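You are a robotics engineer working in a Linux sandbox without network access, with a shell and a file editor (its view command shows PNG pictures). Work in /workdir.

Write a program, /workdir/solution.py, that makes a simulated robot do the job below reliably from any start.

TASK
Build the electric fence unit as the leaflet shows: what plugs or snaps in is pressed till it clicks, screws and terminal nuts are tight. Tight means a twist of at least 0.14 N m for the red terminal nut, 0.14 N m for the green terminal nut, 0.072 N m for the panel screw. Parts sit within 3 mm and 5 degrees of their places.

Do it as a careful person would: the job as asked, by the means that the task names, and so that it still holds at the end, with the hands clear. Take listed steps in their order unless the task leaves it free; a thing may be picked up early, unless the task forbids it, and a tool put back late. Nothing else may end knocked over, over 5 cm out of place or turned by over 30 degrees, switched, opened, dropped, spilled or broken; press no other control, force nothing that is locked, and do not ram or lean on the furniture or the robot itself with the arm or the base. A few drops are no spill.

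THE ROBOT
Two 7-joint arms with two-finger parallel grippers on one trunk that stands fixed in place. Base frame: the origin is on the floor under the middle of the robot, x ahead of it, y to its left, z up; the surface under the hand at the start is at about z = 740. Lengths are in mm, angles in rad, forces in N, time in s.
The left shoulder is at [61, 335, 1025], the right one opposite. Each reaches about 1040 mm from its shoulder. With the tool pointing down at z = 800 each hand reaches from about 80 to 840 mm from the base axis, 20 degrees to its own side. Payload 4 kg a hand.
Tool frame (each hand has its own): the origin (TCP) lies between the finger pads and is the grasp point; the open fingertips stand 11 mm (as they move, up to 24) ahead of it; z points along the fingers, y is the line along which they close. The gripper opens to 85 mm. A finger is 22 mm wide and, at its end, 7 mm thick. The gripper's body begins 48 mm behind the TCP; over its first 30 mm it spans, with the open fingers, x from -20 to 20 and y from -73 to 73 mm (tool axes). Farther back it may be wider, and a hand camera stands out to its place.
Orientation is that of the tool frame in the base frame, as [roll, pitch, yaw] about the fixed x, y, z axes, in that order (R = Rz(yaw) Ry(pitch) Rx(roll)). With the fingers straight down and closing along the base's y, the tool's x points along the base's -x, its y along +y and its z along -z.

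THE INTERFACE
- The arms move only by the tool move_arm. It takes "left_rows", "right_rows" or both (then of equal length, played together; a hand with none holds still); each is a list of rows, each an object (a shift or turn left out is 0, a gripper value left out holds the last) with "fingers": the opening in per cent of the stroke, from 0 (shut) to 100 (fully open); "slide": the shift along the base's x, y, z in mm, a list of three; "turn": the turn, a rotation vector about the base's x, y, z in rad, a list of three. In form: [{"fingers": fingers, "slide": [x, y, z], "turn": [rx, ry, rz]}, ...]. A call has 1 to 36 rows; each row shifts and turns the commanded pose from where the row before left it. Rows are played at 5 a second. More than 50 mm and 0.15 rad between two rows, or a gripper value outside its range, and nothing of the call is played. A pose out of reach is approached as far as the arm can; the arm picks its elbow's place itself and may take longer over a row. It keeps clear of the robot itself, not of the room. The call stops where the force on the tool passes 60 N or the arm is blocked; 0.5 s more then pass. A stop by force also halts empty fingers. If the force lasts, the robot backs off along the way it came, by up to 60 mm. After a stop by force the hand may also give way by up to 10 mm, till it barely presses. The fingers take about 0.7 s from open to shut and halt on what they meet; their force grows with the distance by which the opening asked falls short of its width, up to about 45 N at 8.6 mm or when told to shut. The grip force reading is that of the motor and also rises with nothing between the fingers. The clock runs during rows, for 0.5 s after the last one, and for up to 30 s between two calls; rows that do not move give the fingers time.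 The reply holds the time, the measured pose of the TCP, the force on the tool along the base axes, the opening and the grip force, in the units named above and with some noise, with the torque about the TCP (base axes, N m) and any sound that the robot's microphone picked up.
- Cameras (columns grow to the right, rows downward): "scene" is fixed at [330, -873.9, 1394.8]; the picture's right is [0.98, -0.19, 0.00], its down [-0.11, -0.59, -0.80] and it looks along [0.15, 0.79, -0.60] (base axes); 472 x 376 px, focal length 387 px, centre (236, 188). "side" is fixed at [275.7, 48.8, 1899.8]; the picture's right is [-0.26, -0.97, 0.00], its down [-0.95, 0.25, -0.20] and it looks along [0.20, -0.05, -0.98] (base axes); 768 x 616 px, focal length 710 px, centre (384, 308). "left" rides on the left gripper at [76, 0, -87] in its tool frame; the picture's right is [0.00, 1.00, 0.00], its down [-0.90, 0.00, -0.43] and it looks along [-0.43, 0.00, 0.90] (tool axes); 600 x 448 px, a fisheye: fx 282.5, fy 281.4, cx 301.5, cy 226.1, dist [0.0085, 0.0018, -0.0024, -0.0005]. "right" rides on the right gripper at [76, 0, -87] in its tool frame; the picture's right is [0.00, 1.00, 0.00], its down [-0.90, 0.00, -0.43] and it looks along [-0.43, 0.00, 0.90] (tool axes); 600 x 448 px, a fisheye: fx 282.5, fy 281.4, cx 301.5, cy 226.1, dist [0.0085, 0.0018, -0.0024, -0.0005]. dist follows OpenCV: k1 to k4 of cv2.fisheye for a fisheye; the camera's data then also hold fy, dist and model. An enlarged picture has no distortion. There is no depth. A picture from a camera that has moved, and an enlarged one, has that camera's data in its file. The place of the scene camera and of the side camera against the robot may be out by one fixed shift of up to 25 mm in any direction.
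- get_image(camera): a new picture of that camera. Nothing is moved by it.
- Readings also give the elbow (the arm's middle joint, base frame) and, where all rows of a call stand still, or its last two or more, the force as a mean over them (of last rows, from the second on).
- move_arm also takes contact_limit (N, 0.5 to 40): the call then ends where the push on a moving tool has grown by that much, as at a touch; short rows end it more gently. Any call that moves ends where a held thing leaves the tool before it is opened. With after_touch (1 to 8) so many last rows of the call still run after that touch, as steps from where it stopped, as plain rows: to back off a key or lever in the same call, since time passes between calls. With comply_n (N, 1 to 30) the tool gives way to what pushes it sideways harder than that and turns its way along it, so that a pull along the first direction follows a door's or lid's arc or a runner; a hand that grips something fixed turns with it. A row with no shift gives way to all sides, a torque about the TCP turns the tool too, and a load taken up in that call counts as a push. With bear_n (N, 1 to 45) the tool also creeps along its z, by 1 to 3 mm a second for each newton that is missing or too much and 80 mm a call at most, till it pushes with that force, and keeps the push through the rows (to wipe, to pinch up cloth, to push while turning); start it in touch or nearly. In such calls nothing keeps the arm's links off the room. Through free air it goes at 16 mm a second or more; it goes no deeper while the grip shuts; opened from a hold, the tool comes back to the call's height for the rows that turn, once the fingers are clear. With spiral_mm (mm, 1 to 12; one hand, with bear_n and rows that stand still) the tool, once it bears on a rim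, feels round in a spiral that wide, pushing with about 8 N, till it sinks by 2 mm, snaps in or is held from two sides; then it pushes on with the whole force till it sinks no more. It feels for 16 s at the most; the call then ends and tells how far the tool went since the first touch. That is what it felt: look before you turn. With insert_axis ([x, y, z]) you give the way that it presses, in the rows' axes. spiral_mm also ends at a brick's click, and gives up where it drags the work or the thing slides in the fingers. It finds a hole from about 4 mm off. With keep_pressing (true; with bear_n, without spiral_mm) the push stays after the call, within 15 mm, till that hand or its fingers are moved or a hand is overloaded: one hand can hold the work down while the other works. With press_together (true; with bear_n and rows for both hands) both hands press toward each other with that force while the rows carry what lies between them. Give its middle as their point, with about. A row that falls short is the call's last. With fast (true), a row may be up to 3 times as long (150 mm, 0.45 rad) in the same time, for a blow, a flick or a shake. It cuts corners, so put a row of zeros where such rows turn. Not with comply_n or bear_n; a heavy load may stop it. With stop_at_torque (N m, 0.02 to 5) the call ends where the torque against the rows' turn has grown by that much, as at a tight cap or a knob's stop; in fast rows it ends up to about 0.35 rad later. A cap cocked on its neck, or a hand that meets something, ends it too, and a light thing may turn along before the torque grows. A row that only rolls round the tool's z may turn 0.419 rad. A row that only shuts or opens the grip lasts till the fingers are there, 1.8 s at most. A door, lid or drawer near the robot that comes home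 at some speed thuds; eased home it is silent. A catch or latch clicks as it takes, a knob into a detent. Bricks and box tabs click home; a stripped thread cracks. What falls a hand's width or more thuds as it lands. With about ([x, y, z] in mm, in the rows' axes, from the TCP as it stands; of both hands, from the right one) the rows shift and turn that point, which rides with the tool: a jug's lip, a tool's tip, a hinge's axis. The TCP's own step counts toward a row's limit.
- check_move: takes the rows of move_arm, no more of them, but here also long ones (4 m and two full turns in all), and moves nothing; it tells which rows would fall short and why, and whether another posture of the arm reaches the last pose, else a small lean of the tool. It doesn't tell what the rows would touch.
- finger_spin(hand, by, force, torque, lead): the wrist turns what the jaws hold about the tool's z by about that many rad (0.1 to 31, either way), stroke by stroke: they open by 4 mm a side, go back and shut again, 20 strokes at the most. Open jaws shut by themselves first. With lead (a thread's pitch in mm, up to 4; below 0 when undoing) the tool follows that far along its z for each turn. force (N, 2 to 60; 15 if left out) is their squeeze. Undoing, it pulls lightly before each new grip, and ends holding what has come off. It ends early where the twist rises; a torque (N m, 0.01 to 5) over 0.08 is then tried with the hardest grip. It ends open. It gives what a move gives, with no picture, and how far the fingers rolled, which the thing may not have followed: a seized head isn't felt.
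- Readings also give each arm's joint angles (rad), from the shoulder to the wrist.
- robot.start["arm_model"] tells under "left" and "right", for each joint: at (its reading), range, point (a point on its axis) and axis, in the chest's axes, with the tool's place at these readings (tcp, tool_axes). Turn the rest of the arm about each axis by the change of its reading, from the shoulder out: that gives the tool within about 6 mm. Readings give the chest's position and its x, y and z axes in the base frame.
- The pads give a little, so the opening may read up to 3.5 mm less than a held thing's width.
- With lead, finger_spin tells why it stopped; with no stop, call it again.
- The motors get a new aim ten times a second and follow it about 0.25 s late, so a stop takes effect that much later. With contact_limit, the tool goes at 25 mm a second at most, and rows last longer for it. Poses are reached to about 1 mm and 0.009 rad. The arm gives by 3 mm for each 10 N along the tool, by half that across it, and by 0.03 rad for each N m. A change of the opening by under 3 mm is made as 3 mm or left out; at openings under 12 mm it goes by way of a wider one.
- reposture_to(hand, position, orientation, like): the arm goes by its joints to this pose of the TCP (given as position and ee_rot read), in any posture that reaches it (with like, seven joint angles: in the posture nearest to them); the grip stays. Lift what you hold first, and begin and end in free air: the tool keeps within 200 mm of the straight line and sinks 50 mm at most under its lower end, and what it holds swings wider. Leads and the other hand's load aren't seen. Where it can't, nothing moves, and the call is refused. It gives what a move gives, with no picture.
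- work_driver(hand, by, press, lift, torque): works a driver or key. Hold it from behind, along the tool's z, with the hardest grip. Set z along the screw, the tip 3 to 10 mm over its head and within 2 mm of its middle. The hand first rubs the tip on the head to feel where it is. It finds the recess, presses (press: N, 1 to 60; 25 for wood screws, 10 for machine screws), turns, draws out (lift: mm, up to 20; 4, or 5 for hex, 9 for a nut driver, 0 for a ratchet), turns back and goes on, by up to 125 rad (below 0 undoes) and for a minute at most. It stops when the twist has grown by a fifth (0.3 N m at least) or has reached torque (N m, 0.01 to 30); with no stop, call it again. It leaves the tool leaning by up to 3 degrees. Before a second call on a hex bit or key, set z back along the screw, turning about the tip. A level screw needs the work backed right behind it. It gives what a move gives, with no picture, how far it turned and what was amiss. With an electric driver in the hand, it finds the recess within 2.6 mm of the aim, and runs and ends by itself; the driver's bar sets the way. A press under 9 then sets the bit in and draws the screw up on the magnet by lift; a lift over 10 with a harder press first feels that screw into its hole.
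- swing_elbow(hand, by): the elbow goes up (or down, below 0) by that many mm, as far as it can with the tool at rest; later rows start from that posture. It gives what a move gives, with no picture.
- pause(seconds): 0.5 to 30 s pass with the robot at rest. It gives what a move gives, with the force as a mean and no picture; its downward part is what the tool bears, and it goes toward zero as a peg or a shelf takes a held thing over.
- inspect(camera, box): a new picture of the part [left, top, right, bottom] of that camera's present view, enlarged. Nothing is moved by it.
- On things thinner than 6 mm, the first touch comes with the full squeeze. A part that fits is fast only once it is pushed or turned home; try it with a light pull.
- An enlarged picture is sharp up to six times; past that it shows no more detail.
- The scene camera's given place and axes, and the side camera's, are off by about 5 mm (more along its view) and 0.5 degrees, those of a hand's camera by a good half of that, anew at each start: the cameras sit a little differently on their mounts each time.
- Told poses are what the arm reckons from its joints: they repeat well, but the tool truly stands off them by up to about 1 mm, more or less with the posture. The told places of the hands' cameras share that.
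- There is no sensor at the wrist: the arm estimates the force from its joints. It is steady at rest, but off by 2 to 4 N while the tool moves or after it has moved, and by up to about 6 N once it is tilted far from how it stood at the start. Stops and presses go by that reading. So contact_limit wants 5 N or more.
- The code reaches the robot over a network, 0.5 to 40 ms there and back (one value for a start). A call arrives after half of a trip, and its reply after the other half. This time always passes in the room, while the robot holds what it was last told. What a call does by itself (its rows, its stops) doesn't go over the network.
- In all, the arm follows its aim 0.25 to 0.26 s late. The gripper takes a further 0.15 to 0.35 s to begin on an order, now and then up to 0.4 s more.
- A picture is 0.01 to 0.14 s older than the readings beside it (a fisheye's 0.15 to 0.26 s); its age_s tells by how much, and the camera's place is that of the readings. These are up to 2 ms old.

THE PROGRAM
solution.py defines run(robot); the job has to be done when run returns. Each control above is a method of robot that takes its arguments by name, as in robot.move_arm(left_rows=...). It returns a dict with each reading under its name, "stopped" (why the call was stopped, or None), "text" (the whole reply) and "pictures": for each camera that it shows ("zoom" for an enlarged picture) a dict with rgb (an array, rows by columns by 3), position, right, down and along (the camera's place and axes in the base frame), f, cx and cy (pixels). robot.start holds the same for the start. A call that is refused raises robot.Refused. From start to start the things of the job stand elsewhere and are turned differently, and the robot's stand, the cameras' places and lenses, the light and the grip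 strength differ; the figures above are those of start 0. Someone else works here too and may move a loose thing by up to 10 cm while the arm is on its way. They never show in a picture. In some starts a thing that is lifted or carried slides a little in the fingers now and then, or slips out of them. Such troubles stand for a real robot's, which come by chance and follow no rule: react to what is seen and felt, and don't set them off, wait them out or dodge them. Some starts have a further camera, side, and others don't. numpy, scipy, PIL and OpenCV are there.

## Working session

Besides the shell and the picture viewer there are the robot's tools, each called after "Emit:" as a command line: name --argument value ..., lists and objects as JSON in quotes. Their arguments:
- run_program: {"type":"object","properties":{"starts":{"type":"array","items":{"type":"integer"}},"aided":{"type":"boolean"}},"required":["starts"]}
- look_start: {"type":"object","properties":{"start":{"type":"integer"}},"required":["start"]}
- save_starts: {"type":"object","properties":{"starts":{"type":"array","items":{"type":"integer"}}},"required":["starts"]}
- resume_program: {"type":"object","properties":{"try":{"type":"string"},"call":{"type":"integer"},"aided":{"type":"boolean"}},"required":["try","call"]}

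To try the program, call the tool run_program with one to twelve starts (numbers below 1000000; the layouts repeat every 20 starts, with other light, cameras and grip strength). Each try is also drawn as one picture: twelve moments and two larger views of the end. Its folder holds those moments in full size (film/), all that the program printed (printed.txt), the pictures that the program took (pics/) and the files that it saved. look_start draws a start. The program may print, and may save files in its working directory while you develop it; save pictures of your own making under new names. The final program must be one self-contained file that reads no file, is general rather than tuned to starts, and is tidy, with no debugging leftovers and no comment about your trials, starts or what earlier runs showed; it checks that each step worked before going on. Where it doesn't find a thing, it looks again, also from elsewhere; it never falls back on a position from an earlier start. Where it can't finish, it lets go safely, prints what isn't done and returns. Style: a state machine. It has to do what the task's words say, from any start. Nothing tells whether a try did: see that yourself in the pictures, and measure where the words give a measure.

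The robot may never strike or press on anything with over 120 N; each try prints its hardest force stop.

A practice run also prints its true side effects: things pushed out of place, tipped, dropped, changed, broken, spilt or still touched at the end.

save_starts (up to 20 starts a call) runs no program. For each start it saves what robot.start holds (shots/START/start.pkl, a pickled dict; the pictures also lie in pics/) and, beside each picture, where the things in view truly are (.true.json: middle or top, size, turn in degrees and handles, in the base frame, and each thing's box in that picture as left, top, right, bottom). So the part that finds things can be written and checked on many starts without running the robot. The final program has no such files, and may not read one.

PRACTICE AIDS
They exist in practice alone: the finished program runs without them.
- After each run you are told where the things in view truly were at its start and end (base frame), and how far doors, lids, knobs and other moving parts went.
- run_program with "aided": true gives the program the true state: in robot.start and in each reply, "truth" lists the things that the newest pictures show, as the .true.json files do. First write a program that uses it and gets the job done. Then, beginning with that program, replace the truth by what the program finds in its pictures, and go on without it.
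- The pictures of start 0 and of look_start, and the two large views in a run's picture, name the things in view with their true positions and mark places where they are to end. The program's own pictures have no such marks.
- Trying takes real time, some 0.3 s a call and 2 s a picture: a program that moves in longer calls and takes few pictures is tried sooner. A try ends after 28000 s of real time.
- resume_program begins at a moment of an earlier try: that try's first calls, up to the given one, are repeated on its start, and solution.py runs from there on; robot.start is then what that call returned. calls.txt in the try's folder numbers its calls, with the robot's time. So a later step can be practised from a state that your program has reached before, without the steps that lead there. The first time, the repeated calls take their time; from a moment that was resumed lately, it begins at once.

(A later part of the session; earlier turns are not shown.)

```bash
cd /workdir && cat src/s60_bench.py src/s70_plan.py
```

```text
# ----------------------------------------------------------------------------
# What stands where on the table
# ----------------------------------------------------------------------------

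MAP_CORNER = np.array([0.0, -1000.0])
MAP_SHAPE = (1200, 2000)
CELL = 4
CELLS = MAP_CORNER + CELL * (np.moveaxis(np.indices((MAP_SHAPE[0] // CELL, MAP_SHAPE[1] // CELL)), 0, -1) + 0.5)


def fill_hull(image, places, value):
    """Fills the convex hull of some (column, row) places."""
    corners = np.round(8 * np.clip(places, -4000, 4000)).astype(np.int32)
    cv2.fillConvexPoly(image, cv2.convexHull(corners), value, shift=3)


def read_view(view, placed):
    """For each pixel: down to which height over the table its line of sight is known to be free (255: none),
    and whether it shows something unknown."""
    ground = view.mask("ground")
    free, known = np.where(ground, 0, 255).astype(np.uint8), np.zeros(ground.shape, np.uint8)
    for model, T in placed + view.blockers:
        for solid in model.solids:
            corners = carry(T, solid.corners)
            if view.lens.shows(view.project(corners), -300).any():
                shape = np.zeros_like(known)
                fill_hull(shape, view.project(corners), 1)
                known |= shape
                shown = (shape > 0) if solid.colour == "any" else (shape > 0) & (view.mask(solid.colour) | ground)
                free[shown] = np.maximum(free[shown] % 255, int(np.clip(corners[:, 2].max() - TABLE, 0, 254)))
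    return cv2.dilate(free, np.ones((3, 3))), (cv2.dilate(known, np.ones((7, 7))) == 0) & ~ground


def scan_ground(views, placed):
    """For each cell: whether it is on the green table, and how high something unknown may stand on it.
    An unknown thing is what shows in the pictures, is none of the placed things, and that no view sees past."""
    readings = [(view, *read_view(view, placed)) for view in views]

    def votes(cells, z):
        points = np.column_stack([CELLS[cells], np.full(cells.sum(), z)])
        counts = np.zeros((len(points), 3), int)
        for view, free, strange in readings:
            uv = view.project(points)
            at = view.index(uv)
            counts += np.stack([view.has_colour("table", uv), free[at] < z - TABLE, strange[at]], 1) & view.lens.shows(uv)[:, None]
        maps = np.zeros((3, *cells.shape), int)
        maps[:, cells] = counts.T
        return maps

    green = (votes(np.ones(CELLS.shape[:2], bool), TABLE)[0] >= 2).astype(np.uint8)
    table = np.zeros_like(green)
    fill_hull(table, np.argwhere(cv2.morphologyEx(green, cv2.MORPH_OPEN, np.ones((5, 5))))[:, ::-1], 1)
    heights = np.full(table.shape, TABLE, np.float32)
    cells = cv2.dilate(cv2.erode(table, np.ones((7, 7))), np.ones((1, 101))) > 0
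    for z in (4, 10, 16, 22, 28, 36, 46, 58, 70, 85, 100, 115):
        _, past, strange = votes(cells, TABLE + z)
        filled = (past == 0) & (strange >= 2)
        heights[filled] = TABLE + (1.1 * z + 4 if z < 115 else 300)
        if z >= 22:
            cells = cv2.dilate(filled.astype(np.uint8), np.ones((3, 3))) > 0
    return table, np.minimum(heights, TABLE + standing_limit(heights > TABLE))


def standing_limit(footprints):
    """How high things with these footprints can stand: by their thickness, and leaning back from their fronts."""
    solid = ndimage.binary_fill_holes(ndimage.binary_closing(footprints, np.ones((3, 3))) | footprints)
    labels, count = ndimage.label(solid)
    thickness = np.r_[0, ndimage.maximum(ndimage.distance_transform_edt(solid), labels, np.arange(1, count + 1))]
    rows = np.arange(len(solid))[:, None]
    from_front = rows - np.maximum.accumulate(np.where(solid, 0, rows), 0)
    return np.minimum(20 + 2.5 * CELL * thickness[labels], 32 + 2 * CELL * from_front).astype(np.float32)


class Relief:
    """The height of all that stands on the table, for each square millimetre, in tenths of a millimetre."""

    def __init__(self, placed, unknown):
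        heights = np.full(MAP_SHAPE, 10 * TABLE, np.int16)
        pieces = [carry(T, solid.corners) for model, T in placed for solid in model.solids]
        for corners in sorted(pieces, key=lambda corners: corners[:, 2].max()):
            fill_hull(heights, (corners[:, :2] - MAP_CORNER)[:, ::-1], round(10 * corners[:, 2].max()))
        self.widened = {0: np.maximum(heights, (10 * unknown).astype(np.int16).repeat(CELL, 0).repeat(CELL, 1))}

    def over(self, points, margin):
        """How far the things within `margin` of some points stand over them, at the most."""
        if margin not in self.widened:
            disc = cv2.getStructuringElement(cv2.MORPH_ELLIPSE, (2 * margin + 1,) * 2)
            self.widened[margin] = cv2.dilate(self.widened[0], disc)
        i, j = np.clip(np.round(points[:, :2] - MAP_CORNER), 0, np.subtract(MAP_SHAPE, 1)).astype(int).T
        return float((self.widened[margin][i, j] / 10 - points[:, 2]).max())


class Part:
    """A part that lies loose. It is not `sure` while it may have fallen over unseen."""

    def __init__(self, kind, T, sure):
        self.kind, self.pose, self.sure = kind, T, sure

    @property
    def middle(self):
        return carry(self.pose, self.kind.model.middle)

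    @property
    def fallen(self):
        return lean_of(self.pose) > 0.5


class Bench:
    """The housing, the parts that are fitted (in its frame), the loose parts and all the rest."""

    def __init__(self):
        self.housing = None
        self.fitted = [(HOUSING, np.eye(4))]
        self.loose = []
        self.lost = []
        self.rack = None
        self.table = np.zeros(CELLS.shape[:2], np.uint8)
        self.unknown = np.full(CELLS.shape[:2], TABLE, np.float32)

    def seat_of(self, kind):
        return next(T for other, T in self.fitted if other is kind)

    def pose_of(self, kind):
        return self.housing @ self.seat_of(kind)

    def unit(self):
        """(model, pose) for the housing and all that is fitted to it."""
        return [] if self.housing is None else [(kind.model, self.housing @ T) for kind, T in self.fitted]

    def placed(self, without=None):
        """(model, pose) for all the known things."""
        loose = [(part.kind.model, part.pose) for part in self.loose if part is not without]
        return self.unit() + loose + ([] if self.rack is None else [(RACK, self.rack)])

    def around(self, part):
        """The known things that may hide a part."""
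        return [(model, T) for model, T in self.placed(part) if model.gap(carry(inverse(T), [part.middle]))[0] < 100]

    def relief(self, without=None, caution=1.0):
        """The relief without one loose part. The heights of the unknown things are upper bounds;
        for the low ones among them, `caution` is the share of that bound to reckon with."""
        labels, _ = ndimage.label(self.unknown > TABLE)
        tall = np.isin(labels, labels[self.unknown > TABLE + 130])
        return Relief(self.placed(without), TABLE + (self.unknown - TABLE) * np.where(tall, 1, caution))

    def lose(self, part):
        """Notes that a part is not where it was thought to be."""
        self.loose.remove(part)
        self.lost.append(part)

    def doubt(self, part):
        """What speaks against a sighting: something else has stood there before, or it was looked for there in vain."""
        i, j = np.clip((part.middle[:2] - MAP_CORNER) // CELL, 0, np.subtract(self.unknown.shape, 1)).astype(int)
        in_vain = sum(other.kind is part.kind and np.linalg.norm(other.middle - part.middle) < 12 for other in self.lost)
        return 0.15 * (self.unknown[i, j] > TABLE) + 0.1 * in_vain

    def find_parts(self, views, wanted, fallen):
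        """Adds the missing parts that show in the views. `wanted` lists a kind for each part that is yet to be fitted."""
        def missing(kind):
            return wanted.count(kind) > sum(part.kind is kind for part in self.loose)

        views = [view.behind(self.unit()) for view in views]
        if missing(PANEL):
            T, share = find_white_box(views, PANEL.model, (178, 248), PANEL_TOP)
            if share > 0.4:
                self.loose.append(Part(PANEL, T, True))
        views = [view.behind([(PANEL.model, part.pose) for part in self.loose if part.kind is PANEL]) for view in views]
        kinds = [kind for kind in dict.fromkeys(wanted) if missing(kind) and kind is not PANEL]
        found = [(score, Part(kind, T, not fallen)) for score, kind, T in sightings(views, kinds, fallen) if score > 0.33]
        for score, part in sorted(found, key=lambda one: self.doubt(one[1]) - one[0]):
            taken = any(model.gap(carry(inverse(T), [part.middle]))[0] < 2.5 for model, T in self.placed())
            #D note('sighting', part.kind.name, part.middle, round(lean_of(part.pose) / DEG), round(score, 2), 'doubt', self.doubt(part), 'taken' if taken else '') if fallen else None
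            if missing(part.kind) and not taken:
                self.loose.append(part)
                #D note('stock', part.kind.name, part.pose[:3, 3], round(yaw_of(part.pose) / DEG), round(lean_of(part.pose) / DEG), round(score, 2))
        if self.rack is None:
            self.rack = next((shifted(part.pose, -RACK_SLOT * UP) for part in self.loose if part.kind is YELLOW_FUSE and not part.fallen), None)

    def take_stock(self, views, wide_views, wanted):
        """Notes all that a survey's views show. Once the table has been surveyed, parts may also have fallen over."""
        for part in list(self.loose):
            if part.kind is PANEL or examine([view.behind(self.unit()) for view in views], part.kind, part.pose)[1] < 0.3:
                self.loose.remove(part)
        self.find_parts(views, wanted, self.table.any())
        self.table, self.unknown = scan_ground(views + wide_views, self.placed())

    def free_spots(self, relief, radius):
        """(place, room) for places on the green table that have more room round them than `radius`."""
        clear = (relief.widened[0][::CELL, ::CELL] <= 10 * (TABLE + 1)) & (self.table > 0)
        room = CELL * cv2.distanceTransform(clear.astype(np.uint8), cv2.DIST_L2, 3)[::5, ::5]
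        return list(zip(CELLS[::5, ::5][room > radius], room[room > radius]))
# ----------------------------------------------------------------------------
# Choosing a hand and a grasp
# ----------------------------------------------------------------------------

TOP_PITCHES = (0, 6, -6, 12, -12, 20, -20, 30, -30, 40, -40)
SIDE_PITCHES = (180, *(sign * pitch for pitch in (35, 45, 55, 70, 90, 125, 135, 145) for sign in (1, -1)))
OPEN_TO_TAKE = 8.0
OPEN_TO_LEAVE = 5.0
STOPOVER_COST = 15.0
# Room beside the hand, room under it, and what it costs to have no more than that.
MARGINS = ((6, 3.0, 0.0), (3, 2.0, 1.5), (1, 1.0, 5.0))


def clearance_cost(relief, T, opening):
    """The cost of how near the hand, at pose T, comes to the things beside it; None where it hits them."""
    points, behind = gripper_points(opening)
    points = carry(T, points)
    for beside, under, cost in MARGINS:
        if relief.over(points - np.where(behind, under, 0.4)[:, None] * UP, beside) <= 0:
            return cost
    return None


class Grasp:
    """The tool's pose in a part's frame, and the width between the pads."""

    def __init__(self, tool, width, cost):
        self.tool, self.width, self.cost = tool, width, cost


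def vary_grip(kind, grip, pitches, offsets, cost):
    """The grasps that a grip allows at which nothing but the pads touches the part."""
    flips = (0, math.pi) if kind.symmetry == 1 else (0,)
    for (rank, depth), pitch, offset, flip in itertools.product(enumerate(grip.depths), pitches, offsets, flips):
        tool = (flat_pose(*grip.point, grip.heading - math.pi / 2 + flip) @ pose(turn=(0, pitch * DEG, 0))
                @ POINTING_DOWN @ pose((offset, 0, depth - tip_length(grip.width))))
        gaps = [kind.model.gap(carry(tool, gripper_points(grip.width + more)[0])).min() for more in (3, OPEN_TO_TAKE)]
        if gaps[0] > 0.8 and gaps[1] > 1.5:
            yield Grasp(tool, grip.width, cost + 0.8 * rank + (offset / 5.5) ** 2)


@functools.lru_cache(None)
def top_grasps(kind, thorough=False):
    """The usual grasps from above; or many more, for a part that stands in a tight place."""
    pitches, offsets = (range(-54, 55, 3), (0, 5, -5, 9, -9)) if thorough else (TOP_PITCHES, (0, 6, -6))
    return [grasp for choice, grip in enumerate(kind.grips) for grasp in vary_grip(kind, grip, pitches, offsets, 0.5 * choice + thorough)]


@functools.lru_cache(None)
def side_grasps(kind):
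    """Grasps at the waist, across the way in which the part has fallen, by which it can be tipped up again."""
    grips = [Grip(heading + math.pi / 2, round(kind.size[int(heading == X)], 1), kind.waist, (7, 4, 2)) for heading in kind.headings]
    return [grasp for grip in grips for grasp in vary_grip(kind, grip, SIDE_PITCHES, (0, 4, -4, 7, -7), 1)]


class Plan:
    """Which hand takes a part by which grasp, from which pose of it to which, for which step."""

    def __init__(self, hand, grasp, start, goal, step, cost):
        self.hand, self.grasp, self.start, self.goal, self.step, self.cost = hand, grasp, start, goal, step, cost

    def route(self):
        """The tool's way, roughly, from where it is now."""
        hand, poses = self.hand, []
        last, yaw = hand.pose, hand.yaw
        for T in (self.start @ self.grasp.tool, self.goal @ self.grasp.tool):
            above = hand.within_reach(shifted(T, 100 * UP))
            poses += hand.path(last, above, yaw, hand.winding(above))[::-1][::4][::-1] + [T, above]
            last, yaw = above, hand.winding(above)
        return poses


def plans_between(starts, goals, step=None):
    """The plans that join two sets of holds, the best first."""
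    plans = [Plan(*key, start, goals[key][1], step, key[1].cost + cost + goals[key][0])
             for key, (cost, start) in starts.items() if key in goals]
    return sorted(plans, key=lambda plan: plan.cost)


def cost_between(starts, goals):
    return min((key[1].cost + cost + goals[key][0] for key, (cost, _) in starts.items() if key in goals), default=math.inf)


class Planner:
    """Finds the ways to bring a loose part to its seat."""

    def __init__(self, hands, bench, part, caution, thorough):
        self.hands, self.bench, self.part, self.kind = hands, bench, part, part.kind
        self.relief = bench.relief(part, caution)
        usual = top_grasps(part.kind) + (side_grasps(part.kind) if part.fallen else [])
        self.grasps = top_grasps(part.kind, True) if thorough and not part.fallen else usual
        self.takes = self.holds(part.pose)
        self.grasps = list(dict.fromkeys([*usual, *(grasp for _, grasp in self.takes)]))

    def holds(self, T, opening=OPEN_TO_TAKE, lift=20.0, steepest=61.0):
        """The ways to hold the part at pose T and to raise it straight by `lift`: for each (hand, grasp)
        the cost and the pose, of those that are the same for this part, to take it by."""
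        found = {}
        for grasp, turn in itertools.product(self.grasps, self.kind.turns):
            tool = T @ turn @ grasp.tool
            lean = math.acos(np.clip(-tool[2, 2], -1, 1)) / DEG
            if abs(tool[2, 1]) > 0.1 or lean > steepest:
                continue
            hands = [hand for hand in self.hands if hand.can_take(tool) and hand.can_take(shifted(tool, lift * UP))]
            cost = clearance_cost(self.relief, tool, grasp.width + opening) if hands else None
            for hand in hands if cost is not None else ():
                strain = cost + lean / 14 * (1 + (lean / 50) ** 2) + 0.08 * hand.twist(tool) ** 2 + (hand.stretch(tool) / REACH[1]) ** 8
                if strain < found.get((hand, grasp), (math.inf,))[0]:
                    found[hand, grasp] = (strain, T @ turn)
        return found

    def seat_holds(self, step):
        """The ways to hold the part where it is let go over its seat."""
        found = {}
        for rank, height in enumerate(step.let_go):
            T = shifted(self.bench.pose_of(step.parent) @ step.seat, height * UP)
            for key, (cost, goal) in self.holds(T, OPEN_TO_LEAVE, step.hover - height + 5, step.steepest).items():
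                if cost + 2.5 * rank < found.get(key, (math.inf,))[0]:
                    found[key] = (cost + 2.5 * rank, goal)
        return found

    def table_steps(self, crews, rests, most=6):
        """For some free places of the table that both crews of hands reach well, the best first:
        steps that set the part down there, resting and turned in various ways."""
        def awkwardness(spot, room):
            T = tool_pose((*spot, TABLE + 40))
            return max(min(abs(hand.stretch(T) - 480) for hand in crew) for crew in crews) - 3 * self.part.fallen * min(room, 90)

        model, tried = self.kind.model, []
        poses = [flat_pose(0, 0, 0, yaw) @ rest for rest in rests for yaw in self.kind.yaws(rest, math.pi / 4)]
        poses = [shifted(T, carry(T, model.middle) * (-1, -1, 0)) for T in poses]
        outline = model.edge_points(6.0)
        spots = self.bench.free_spots(self.relief, self.kind.size[:2].min() / 2 + 25)
        for spot, _ in sorted(spots, key=lambda spot: awkwardness(*spot)):
            if len(tried) < most and all(np.linalg.norm(spot - other) > 60 for other in tried):
                seats = [shifted(T, (*spot, 0)) for T in poses]
                steps = [Step(self.kind, None, seat, 0, 25) for seat in seats if self.relief.over(carry(seat, outline), 12) <= 1]
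                if steps:
                    tried.append(spot)
                    yield steps

    def stopovers(self, seats):
        """Plans to free places of the table from which the part can go on to its seat, if need be by being
        tipped further up there. A part that has fallen may be laid on its side, too."""
        rests = [flat_pose(0, 0, TABLE)]
        if self.part.fallen:
            lying = [rest for rest in self.kind.rests if abs(lean_of(rest) - math.pi / 2) < 0.3]
            rests = lying if self.kind.rests[0][2, 3] > TABLE else rests + lying
        for steps in self.table_steps([{hand for hand, _ in holds} for holds in (self.takes, seats)], rests):
            there = {step: self.holds(step.seat) for step in steps}
            to_go = {step: cost_between(there[step], seats) for step in steps}
            for _ in range(2):
                to_go = {step: min(to_go[step], *(STOPOVER_COST + cost_between(there[step], there[other]) + to_go[other] for other in steps))
                         for step in steps}
            plans = [plan for step in steps if to_go[step] < math.inf for plan in plans_between(self.takes, there[step], step)[:2]]
            yield from sorted(plans, key=lambda plan: plan.cost + to_go[plan.step])[:4]

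    def plans(self, step, dislike):
        """The plans for a step, the best first: to the seat at one go, then by way of a stopover."""
        seats = self.seat_holds(step)
        direct = plans_between(self.takes, seats, step)
        #D note('  holds', len(self.takes), len(seats), len(direct))
        yield from sorted(direct, key=lambda plan: plan.cost + dislike(plan))[:8]
        if self.takes and seats:
            yield from self.stopovers(seats)


def slant_viewpoints(hands, relief, target, slant):
    """(hand, pose) pairs, the best first, from which a camera has a clear view of a point at about this slant."""
    found = []
    for distance, hand, twist in itertools.product((220, 280, 340), hands, np.arange(-7, 8) * 0.37):
        azimuth = hand.bearing(target) + twist
        T = hand.viewpoint(target, distance, twist, (1.12 - slant) * np.array([-math.sin(azimuth), math.cos(azimuth), 0]), 0.42)
        way = unit(carry(T, hand.mount[:3, 3]) - target)
        if abs(math.asin(way[2]) - slant) < 0.36 * slant and hand.can_take(T):
            sight = target + way * np.arange(15, distance, 3)[:, None]
            if relief.over(sight, 6) < 0 and relief.over(carry(T, gripper_points(STROKE)[0]), 12) < -10:
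                found.append((distance / 100 + abs(abs(twist) - 1.7) + hands.index(hand) * 3, hand, T))
    return [(hand, T) for _, hand, T in sorted(found, key=lambda option: option[0])]


def pushing_poses(hands, relief, point):
    """(hand, pose) pairs, the best first, at which the shut fingertips lie on a point and are clear of all else."""
    found = []
    for hand, twist in itertools.product(hands, np.arange(-10, 11) * 0.26):
        T = tool_pose(point + tip_length(0) * UP, hand.bearing(point) + math.pi + twist)
        T = hand.within_reach(T, point, (REACH[0], REACH[1] - 15))
        cost = clearance_cost(relief, shifted(T, 2 * UP), 0)
        if cost is not None and hand.can_take(T):
            found.append((cost + 20 * np.linalg.norm(yaw_and_lean(T)[1]) + 0.1 * twist ** 2 + hands.index(hand), hand, T))
    return [(hand, T) for _, hand, T in sorted(found, key=lambda option: option[0])]
```

```bash
cd /workdir && sed -n 1,290p src/s80_job.py
```

```text
# ----------------------------------------------------------------------------
# The job: a state machine. Each state is a method that returns the next one.
# ----------------------------------------------------------------------------

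LOOKOUTS = ((600, 0), (600, 170), (600, -170), (480, 80), (720, 80))
CALIBRATION_VIEWS = ((290, 0.0, 0.0), (290, 1.3, 0.0), (270, -1.3, -0.1), (250, -2.7, -0.3))
SURVEY_GRID = ((-140, 60), (30, 60), (190, 60), (190, 240), (30, 240), (-140, 240), (-140, 430), (30, 430), (190, 430))
SURVEY_SHIFTS = ((0, 0), (-50, 80), (20, -50), (-90, 20))
SEARCH_GRID = ((-55, -55), (55, -55), (55, 55), (-55, 55))
MOST_SETBACKS = 8
MOST_TAKES = 9
SNAP_FORCE = 28


class Progress:
    """How the present step has gone so far."""

    def __init__(self):
        self.setbacks = self.surveys = self.takes = self.alignments = 0
        self.failed_grasps = []
        self.in_seat = self.fast = False
        self.turned = 0.0


class Job:
    def __init__(self, robot):
        self.robot = robot
        self.right, self.left = self.hands = Hand(robot, "right"), Hand(robot, "left")
        self.hand = self.left
        self.bench = Bench()
        self.relief = self.bench.relief()
        self.todo = list(STEPS)
        self.progress = Progress()
        self.part = self.plan = None
        self.held = None        # the part's pose in the tool's frame
        self.offset = None      # the pose in which it is to be let go, in its seat's frame
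        self.home = None        # the tool's pose that brings it there
        self.state = self.locate

    def run(self):
        while self.state is not None:
            try:
                #D note('==', self.state.__name__, self.todo[0].kind.name if self.todo else '', job=self)
                self.state = self.state()
            except (Setback, self.robot.Refused) as setback:
                print(f"{self.state.__name__}: {setback}")
                #D note('SETBACK', setback)
                self.progress.setbacks += 1
                self.state = self.recover if self.progress.setbacks < MOST_SETBACKS else self.stop

    # What the states share

    def park(self):
        place = (300, 540 * self.hand.side, TABLE + 320)
        self.hand.fly(tool_pose(place, self.hand.bearing(place) + math.pi), self.relief, STROKE)

    def use(self, hand):
        """Makes this the working hand, with the other one out of its way."""
        if hand is not self.hand:
            self.park()
            self.hand = hand
        return hand

    def hands_in_turn(self):
        return sorted(self.hands, key=lambda hand: hand is not self.hand)

    def use_nearest(self, point):
        """Uses the hand that has a point better within its reach; the working one where they are about equal."""
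        return self.use(min(self.hands, key=lambda hand: np.linalg.norm(point - hand.shoulder) - 60 * (hand is self.hand)))

    def view_housing(self, distance, twist=0.0, lean=0.0):
        hand, housing = self.hand, self.bench.housing
        hand.fly(hand.viewpoint(carry(housing, RIM * UP), distance, twist, (0, lean, 0)), self.relief, STROKE)
        return hand.look(carry(housing, rectangle(200, 270, RIM)))

    def slant_views(self, slant, border):
        """Pictures of the part from one side after another."""
        part, taken = self.part, []
        target = part.middle - 0.35 * part.kind.size[2] * UP * (not part.fallen)
        for hand, T in slant_viewpoints(self.hands_in_turn(), self.bench.relief(part), target, slant):
            if all(np.linalg.norm(turn_between(T, other)) > 0.9 for other in taken):
                if self.use(hand).can_follow(hand.path(hand.pose, T, hand.yaw, hand.winding(T))):
                    hand.fly(T, self.relief, STROKE)
                    taken.append(T)
                    yield hand.look_at(part.kind.model, part.pose, border, self.bench.around(part))

    def find_parent(self, step, load=()):
        """Measures anew where a step's parent is, as the unit has some play in its fixture.
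        Gives its pose, and a close view of the seat."""
        bench, parent = self.bench, step.parent
        T = bench.pose_of(parent)
        blockers = [*load, *((model, at) for model, at in bench.unit() if model is not parent.model)]
        views = [self.hand.look(None, blockers), self.hand.look_at(step.kind.model, T @ step.seat, 25, blockers)]
        useful = views[:1] if parent is HOUSING else views
        T = search_pose(useful, parent.model, T, (5, 5, 0, 0.02))
        T, share = fit_pose(useful, parent.model, T, (2, 2, 0.5, 0.002, 0.002, 0.01))
        #D note('  parent', (T - bench.pose_of(parent))[:3, 3], round(yaw_of(T) / DEG, 2), round(share, 2)); keep(self, 'parent', views, [(parent.model, T)])
        if share < 0.25:
            raise Setback(f"the {parent.name} is not seen where it should be")
        bench.housing = flat_pose(*(T @ inverse(bench.seat_of(parent)))[:2, 3], TABLE, yaw_of(T))
        return T, views[1].behind([(parent.model, T)])

    def seat_pose(self, step, parent=None):
        if step.parent is None:
            return step.seat
        return (self.bench.pose_of(step.parent) if parent is None else parent) @ step.seat

    def load(self):
        """Points of the held part, in the tool's frame."""
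        return carry(self.held, self.part.kind.model.edge_points(6.0))

    def proud(self):
        """How far the tool still is over where it is to end."""
        return self.hand.position[2] - self.home[2, 3]

    def let_go(self, T):
        """Opens the fingers, and notes the part as lying at T."""
        self.hand.grip(max(self.hand.opening, self.plan.grasp.width) + OPEN_TO_LEAVE)
        self.held = None
        self.part.pose, self.part.sure = T, False
        self.bench.loose.append(self.part)
        self.relief = self.bench.relief()

    def touch_top(self):
        """Lowers the shut fingertips onto the part in its seat."""
        step = self.todo[0]
        top = carry(self.seat_pose(step), step.kind.model.high[2] * UP)
        options = pushing_poses(self.hands_in_turn(), self.bench.relief(self.part), top)
        if not options:
            raise Setback(f"there is no room for the fingertips on the {step.kind.name}")
        hand, self.home = options[0]
        self.use(hand).fly(shifted(self.home, 25 * UP), self.relief, 0)
        hand.trim(self.home)
        hand.descend(shifted(self.home, -3 * UP), 20, 7)
        #D note('  top felt', round(self.proud(), 1))

    # Getting to know the table

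    def locate(self):
        """Finds the housing."""
        hand, views = self.use(self.right), []
        for place in LOOKOUTS:
            hand.fly(hand.viewpoint(np.array([*place, TABLE]), 450, 0, (0, -0.2, 0)), self.relief, STROKE)
            views.append(hand.look())
            if len(views) > 1:
                T, share = find_white_box(views, EMPTY_HOUSING, (170, 240), RIM)
                #D note('housing', None if T is None else (T[:3, 3], yaw_of(T) / DEG), share); keep(self, 'locate', views, [] if T is None else [(EMPTY_HOUSING, T)])
                if share > 0.45:
                    self.bench.housing = flat_pose(*T[:2, 3], TABLE, yaw_of(T))
                    self.relief = self.bench.relief()
                    return self.calibrate
        print("The housing is not to be seen.")
        return self.stop

    def calibrate(self):
        """Measures, on the housing, how each camera sits on its hand."""
        change = self.progress.setbacks % 4
        for hand in self.hands:
            self.use(hand)
            views = [self.view_housing(distance + 8 * change, (twist + 0.2 * change) * hand.side, lean)
                     for distance, twist, lean in CALIBRATION_VIEWS]
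            housing, mount, error = calibrate(views, self.bench.housing)
            #D note('calibrated', housing[:3, 3], yaw_of(housing) / DEG, mount[:3, 3], round(error, 2)); keep(self, 'calib', views, [(HOUSING.model, housing)])
            if error > 2:
                raise Setback(f"the {hand.name} camera's views of the housing differ by {error:.1f} mm")
            self.bench.housing, hand.mount = housing, mount
        return self.survey

    def survey(self):
        """Looks over the table on both sides of the housing, and notes all that stands there."""
        shift = SURVEY_SHIFTS[self.progress.surveys % len(SURVEY_SHIFTS)]
        self.progress.surveys += 1
        views, wide_views = [], []
        for hand in self.hands_in_turn():
            self.use(hand)
            for x, y in np.add(SURVEY_GRID, shift):
                target = self.bench.housing[:3, 3] + (x, y * hand.side, 0)
                hand.fly(hand.viewpoint(target, 370), self.relief, STROKE)
                views.append(hand.look(box=CLEAR_VIEW))
                wide_views.append(hand.look())
        #D keep(self, 'survey', views + wide_views, None)
        self.bench.take_stock(views, wide_views, [step.kind for step in self.todo])
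        self.relief = self.bench.relief()
        return self.choose

    def search(self):
        """Looks for a lost part round the place where it was last seen."""
        place = np.array([*self.part.middle[:2], TABLE])
        hand, views, count = self.use_nearest(place), [], len(self.bench.loose)
        for x, y in SEARCH_GRID:
            hand.fly(hand.viewpoint(place + (x, y, 0), 320), self.relief, STROKE)
            views.append(hand.look(box=CLEAR_VIEW))
        #D keep(self, 'search', views, None)
        self.bench.find_parts(views, [step.kind for step in self.todo if step.kind is self.part.kind], True)
        self.relief = self.bench.relief()
        return self.choose if len(self.bench.loose) > count and self.progress.setbacks % 2 else self.survey

    # Taking a part

    def choose(self):
        """Picks the part for the next step."""
        if not self.todo:
            return self.stop
        step = self.todo[0]
        parts = [part for part in self.bench.loose if part.kind is step.kind]
        if parts:
            self.part = min(parts, key=lambda part: np.linalg.norm(part.middle - self.seat_pose(step)[:3, 3]))
            return self.sight
        if self.progress.surveys < len(SURVEY_SHIFTS):
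            return self.survey
        print(f"No {step.kind.name} is to be seen.")
        return self.stop

    def sight(self):
        """Looks at the part from above, to be sure of its place; and from the sides, where it may have fallen over."""
        part, kind = self.part, self.part.kind
        hand = self.use_nearest(part.middle)
        hand.fly(hand.viewpoint(part.middle, 200 + 0.7 * kind.size.max()), self.relief, STROKE)
        views = [hand.look_at(kind.model, part.pose, 20, self.bench.around(part))]
        T, score = examine(views, kind, part.pose)
        if kind.headings and score > 0.2 and (score < 0.55 or not part.sure):
            views += itertools.islice(self.slant_views(0.75, 15), 2)
            T, score = settle(views, kind, T)
        #D note('  sight', (T - part.pose)[:3, 3], round(wrap(yaw_of(T) - yaw_of(part.pose)) / DEG, 1), 'lean', round(lean_of(T) / DEG), round(score, 2)); keep(self, 'sight', views, [(kind.model, T)])
        if score < 0.3:
            raise Setback(f"the {kind.name} is no longer where it was")
        part.pose, part.sure = T, True
        self.relief = self.bench.relief()
        return self.orient if kind is RELAY and not part.fallen else self.prepare

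    def orient(self):
        """Looks under the relay from the side. From above it is the same at each quarter turn, but its blade is not."""
        part, evidence = self.part, 0.0
        for view in itertools.islice(self.slant_views(0.38, 8), 3):
            found, _ = fit_pose([view], RELAY.model, part.pose, (1, 1, 1, 0, 0, 0.02), 2.0)
            evidence += blade_evidence(view, found)
            #D note('  blade', round(evidence, 1)); keep(self, 'blade', [view], [(RELAY.model, found)])
            if abs(evidence) > 6:
                break
        if evidence < 0 or evidence == 0 and self.progress.takes % 2:
            part.pose = part.pose @ flat_pose(0, 0, 0, math.pi / 2)
        return self.prepare

    def prepare(self):
        """Chooses the hand and the grasp; in a tight place, with less caution towards things that it cannot make out."""
        part, progress = self.part, self.progress
        if progress.takes >= MOST_TAKES:
            print(f"The {part.kind.name} does not go to its seat.")
            return self.stop

        def dislike(plan):
            return 0.5 * (plan.hand is not self.hand) + 2 * progress.failed_grasps.count(plan.grasp)

        for caution, thorough in ((1, False), (0.6, False), (0.6, True), (0, True))[:3 + (progress.setbacks > 1)]:
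            for plan in Planner(self.hands, self.bench, part, caution, thorough).plans(self.todo[0], dislike):
                if self.use(plan.hand).can_follow(plan.route()):
                    self.plan, self.offset = plan, inverse(self.seat_pose(plan.step)) @ plan.goal
                    #D note('  plan', plan.hand.name, 'direct' if plan.step.parent else f'via {plan.goal[:2, 3]} tilt {lean_of(plan.goal) / DEG:.0f}', 'cost', round(plan.cost, 1), 'grasp', round(plan.grasp.cost, 1), plan.grasp.width, 'lean', yaw_and_lean(plan.start @ plan.grasp.tool)[1] / DEG, yaw_and_lean(plan.goal @ plan.grasp.tool)[1] / DEG)
                    return self.approach
                #D note('  cannot follow', plan.hand.name, round(plan.cost, 1))
        raise Setback(f"no hand can take the {part.kind.name} to its seat")

    def approach(self):
        """Brings the open fingers over the part, looks once more, and lowers them round it."""
        hand, part, plan, kind = self.hand, self.part, self.plan, self.part.kind
        if kind is PANEL:
            view = self.view_housing(290, hand.twist(plan.goal @ plan.grasp.tool))
            T, share = fit_pose([view.behind([(PANEL.model, part.pose)])], HOUSING.model, self.bench.housing, (2, 2, 0.5, 0.002, 0.002, 0.01), 2.0)
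            self.bench.housing = T if share > 0.4 else self.bench.housing
        tool = plan.start @ plan.grasp.tool
        top = carry(part.pose, kind.model.corners)[:, 2].max()
        hover = shifted(tool, (top + 30 + tip_length(plan.grasp.width) - tool[2, 3]) * UP)
        hand.fly(hover, self.relief, plan.grasp.width + OPEN_TO_TAKE)
        view = hand.look_at(kind.model, part.pose, 15, self.bench.around(part))
        shown = view.open_to(carry(part.pose, kind.model.corners)).mean()
        if shown > 0.5:
            T, score = examine([view], kind, plan.start, 3.0)
            #D note('  hover', (T - plan.start)[:3, 3], round(wrap(yaw_of(T) - yaw_of(plan.start)) / DEG, 1), round(score, 2)); keep(self, 'hover', [view], [(kind.model, T)])
            if score < 0.28:
                raise Setback(f"the {kind.name} is no longer where it was")
            plan.start = slid_to(plan.start, T, kind.model.middle)
            tool = plan.start @ plan.grasp.tool
        #D else: note('  hidden', round(shown, 2)); keep(self, 'hidden', [view], [(kind.model, plan.start)])
        hand.trim(tool)
        if not hand.descend(tool, 6):
            self.progress.failed_grasps.append(plan.grasp)
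            raise Setback(f"the fingers met something beside the {kind.name}")
        return self.take

    def take(self):
```

```bash
cd /workdir && sed -n 290,520p src/s80_job.py
```

```text
    def take(self):
        """Shuts the fingers on the part and lifts it."""
        hand, plan, progress = self.hand, self.plan, self.progress
        if not -3.5 < hand.grip(0) - plan.grasp.width < 2.5:
            progress.failed_grasps.append(plan.grasp)
            raise Setback(f"the fingers shut to {hand.opening:.1f} mm on the {self.part.kind.name}")
        self.held = inverse(hand.pose) @ plan.start
        self.bench.loose.remove(self.part)
        self.relief = self.bench.relief()
        progress.takes += 1
        progress.alignments = 0
        hand.rise(20, 8)
        return self.carry

    # Fitting it

    def carry(self):
        """Brings the part over its seat."""
        hand, step = self.hand, self.plan.step
        hover = shifted(self.seat_pose(step) @ self.offset @ inverse(self.held), (step.hover - self.offset[2, 3]) * UP)
        hand.fly(hover, self.relief, load=self.load())
        if not hand.descend(hover):
            raise Setback(f"the hand was stopped over the {step.kind.name}'s seat: {hand.reply['stopped']}")
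        return self.align

    def align(self):
        """Measures how the part sits in the fingers and where its seat is, and lines the two up."""
        hand, step, kind = self.hand, self.plan.step, self.part.kind
        self.progress.alignments += 1
        hand.go([], rest=1)
        view = hand.look() if kind is PANEL else hand.look_at(kind.model, hand.pose @ self.held, 10)
        T, share = fit_in_hand(view, kind, view.tool @ self.held)
        #D keep(self, 'held', [view], [(kind.model, T)])
        if hand.opening < self.plan.grasp.width - 4 or (share < 0.3 and step.parent is not None):
            raise Setback(f"the {kind.name} is not seen in the fingers")
        if share >= 0.3:
            self.held = inverse(view.tool) @ T
        parent = None if step.parent is None or kind is PANEL else self.find_parent(step, [(kind.model, T)])[0]
        self.home = self.seat_pose(step, parent) @ self.offset @ inverse(self.held)
        hand.trim(self.home)
        return self.insert

    def insert(self):
        """Lowers the part till it touches, feels for its seat if need be, and presses it home."""
        hand, step, progress = self.hand, self.plan.step, self.progress
        early = self.offset[2, 3]
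        drops_in, brink = early > 1 and not step.thread, step.entry - early
        hand.clicks = 0
        untouched = hand.descend(shifted(self.home, (0 if drops_in else -3) * UP), brink + 7, 7)
        #D note('  touch', round(self.proud(), 1), untouched)
        if hand.opening < self.plan.grasp.width - 4:
            raise Setback(f"the {step.kind.name} has left the fingers")
        if step.parent is None or (drops_in and untouched):
            return self.release
        force = SNAP_FORCE if step.snaps else 6 if step.thread else 10
        on_brink = self.proud() > max(brink - 3, 3)
        for spiral in (0, 2.5, 5.0)[int(on_brink):] if self.proud() < brink + 3 else ():
            if spiral:
                hand.press(max(force, 10), spiral_mm=spiral)
            hand.press(force)
            if step.snaps and not hand.clicks and self.proud() < 3.5:
                hand.press(force + 8)
            #D note('  pressed', spiral, round(self.proud(), 1), hand.clicks, hand.position - self.home[:3, 3])
            progress.fast = step.snaps and hand.clicks > 0
            if progress.fast or self.proud() < 2.5:
                if drops_in and self.proud() < -1:
                    hand.rise(-self.proud())
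                return self.release
        hand.rise(max(step.hover - early - self.proud(), 5), 8)
        if progress.alignments < 3:
            return self.align
        progress.failed_grasps.append(self.plan.grasp)
        raise Setback(f"the {step.kind.name} does not go into its seat")

    def release(self):
        """Lets go and draws the fingers straight up."""
        step = self.plan.step
        self.let_go(self.seat_pose(step))
        self.progress.in_seat = step.parent is not None
        self.hand.rise(step.hover + 5, 12)
        return self.secure if self.progress.in_seat else self.sight

    def secure(self):
        """Chooses what the part in its seat still needs."""
        step = self.todo[0]
        if self.progress.fast or not (step.snaps or step.thread):
            return self.verify
        return self.push if step.snaps else self.tighten

    def push(self):
        """Presses a part that has not clicked with the shut fingertips; takes it anew if it does not go home."""
        self.touch_top()
        hand, progress = self.hand, self.progress
        hand.clicks = 0
        if self.proud() < self.todo[0].entry + 2:
            hand.press(SNAP_FORCE + 6)
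        proud = self.proud()
        #D note('  pushed', round(proud, 1), hand.clicks)
        progress.fast = progress.in_seat = hand.clicks > 0 or abs(proud) < 1.5
        hand.rise(30, 10)
        if progress.fast:
            return self.verify
        self.part.pose = shifted(self.part.pose, proud * UP)
        return self.prepare

    def tighten(self):
        """Runs a screw or a nut down its thread with the fingers, with the hand that can stand straightest over it."""
        step, progress = self.todo[0], self.progress
        kind, grip, thread = step.kind, step.kind.grips[0], step.thread

        def tool_over(hand, parent=None):
            point = carry(self.seat_pose(step, parent), grip.point)
            T = tool_pose(point + (tip_length(grip.width) - grip.depths[0]) * UP, hand.bearing(point) + math.pi)
            return hand.within_reach(T, point, (REACH[0], REACH[1] - 3))

        hand = self.use(min(self.hands_in_turn(), key=lambda hand: round(np.linalg.norm(yaw_and_lean(tool_over(hand))[1]) / 0.02)))
        hand.fly(shifted(tool_over(hand), 45 * UP), self.relief, grip.width + OPEN_TO_TAKE)
        self.home = tool_over(hand, self.find_parent(step)[0])
        hand.trim(self.home)
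        if step.seat[2, 3] + grip.point[2] - grip.depths[0] < PANEL_TOP + 3:
            if hand.descend(shifted(self.home, -3 * UP), 10, 6) or self.proud() > 4.5:
                raise Setback(f"the fingers do not reach the panel beside the {kind.name}")
            #D note('  panel felt', round(self.proud(), 1))
            self.home = shifted(hand.pose, 0.8 * UP)
            hand.rise(1 + 3 * max(1 - progress.turned / thread.angle, 0))
        elif not hand.descend(shifted(self.home, thread.length * UP), 6):
            raise Setback(f"the fingers met something beside the {kind.name}")
        if not -3.5 < hand.grip(0) - grip.width < 2.5:
            progress.in_seat = hand.opening > 2
            raise Setback(f"the fingers shut to {hand.opening:.1f} mm on the {kind.name}")
        hand.press(6)
        tight = False
        for _ in range(9):
            torque = thread.torque * (1 if progress.turned < 1.15 * thread.angle else 0.8)
            reply = hand.spin(by=19, force=20, torque=torque, lead=float(np.clip(self.proud() / 3, 0.02, thread.pitch)))
            progress.turned += reply["fingers rolled"]
            #D note('  spin', round(torque, 3), reply['fingers rolled'], round(progress.turned, 1), 'over lowest', round(self.proud(), 1), reply['stopped'])
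            tight = "twist" in str(reply["stopped"]) and reply["fingers rolled"] < 0.15
            if tight:
                break
        hand.grip(grip.width + OPEN_TO_TAKE)
        hand.rise(45)
        hand.raise_elbow()
        if tight and progress.turned < 0.7 * thread.angle:
            self.touch_top()
            tight = self.proud() < 2
            self.hand.rise(25)
        if not tight:
            raise Setback(f"the {kind.name} is not yet tight")
        progress.fast = True
        return self.verify

    def verify(self):
        """Looks whether the part sits in its seat; from other sides too, where that is not plain."""
        hand, step, part, progress = self.hand, self.todo[0], self.part, self.progress
        model, spin = part.kind.model, 0.05 if part.kind.symmetry else 0
        for twist in (np.clip(hand.twist(hand.pose), -2.6, 2.6), 0.7, -0.7):
            if part.kind is PANEL:
                parent, view = None, self.view_housing(300, twist)
            else:
                hand.fly(hand.viewpoint(part.middle, 170 + part.kind.size.max(), twist, aside=0.42), self.relief, STROKE)
                parent, view = self.find_parent(step)
            seat = self.seat_pose(step, parent)
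            T = search_pose([view], model, seat, (5, 5, 0, spin))
            T, share = fit_pose([view], model, T, (2, 2, 3 if part.kind.size.max() > 40 else 0.01, 0.01, 0.01, spin))
            #D note('  verify', part.kind.name, (T - seat)[:3, 3], turn_between(seat, T) / DEG, round(share, 2)); keep(self, 'verify', [view], [(model, T)])
            if share > 0.35 and (progress.fast or np.linalg.norm((T - seat)[:3, 3]) < 4):
                self.bench.loose.remove(part)
                self.bench.fitted.append((part.kind, self.bench.seat_of(step.parent) @ step.seat))
                self.todo.pop(0)
                self.progress = Progress()
                return self.choose
        progress.in_seat = progress.fast = False
        if share < 0.45:
            raise Setback(f"the {part.kind.name} is not seen in its seat")
        part.pose = T
        return self.prepare

    # When things go wrong

    def recover(self):
        """Gets the hand free and clear, and goes back to what is known."""
        hand, part = self.hand, self.part
        if any(hand.mount is NOMINAL_MOUNT for hand in self.hands):
            return self.locate
        hand.play([], rest=4)
        if self.held is not None and hand.opening > 2:
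            return self.put_back
        if self.held is not None:
            self.let_go(hand.pose @ self.held)
        elif self.plan is not None and hand.opening < self.plan.grasp.width + 3:
            hand.grip(self.plan.grasp.width + OPEN_TO_LEAVE)
        if hand.position[2] < TABLE + 200:
            hand.rise(50, 12)
        if self.progress.in_seat:
            return self.secure
        if part not in self.bench.loose:
            return self.survey
        self.bench.lose(part)
        return self.search

    def put_back(self):
        """Sets the held part down where it came from."""
        hand, plan = self.hand, self.plan
        goal = plan.start @ plan.grasp.tool
        hand.fly(shifted(goal, 25 * UP), self.relief, load=self.load())
        hand.trim(goal)
        hand.descend(shifted(goal, -2 * UP), 15, 7)
        self.let_go(plan.start)
        hand.rise(30, 12)
        return self.sight

    def stop(self):
        """Sets down what is still held, takes the hands clear, and says what is not done."""
        hand = self.hand
        try:
            if self.held is not None:
                hand.descend(shifted(hand.pose, (TABLE + 15 - hand.position[2]) * UP))
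                self.let_go(hand.pose @ self.held)
            self.park()
        except (Setback, self.robot.Refused) as setback:
            print(f"stop: {setback}")
        if self.todo:
            print("Not fitted: " + ", ".join(step.kind.name for step in self.todo) + ".")
        else:
            print("The fence unit is built.")


def run(robot):
    Job(robot).run()
```

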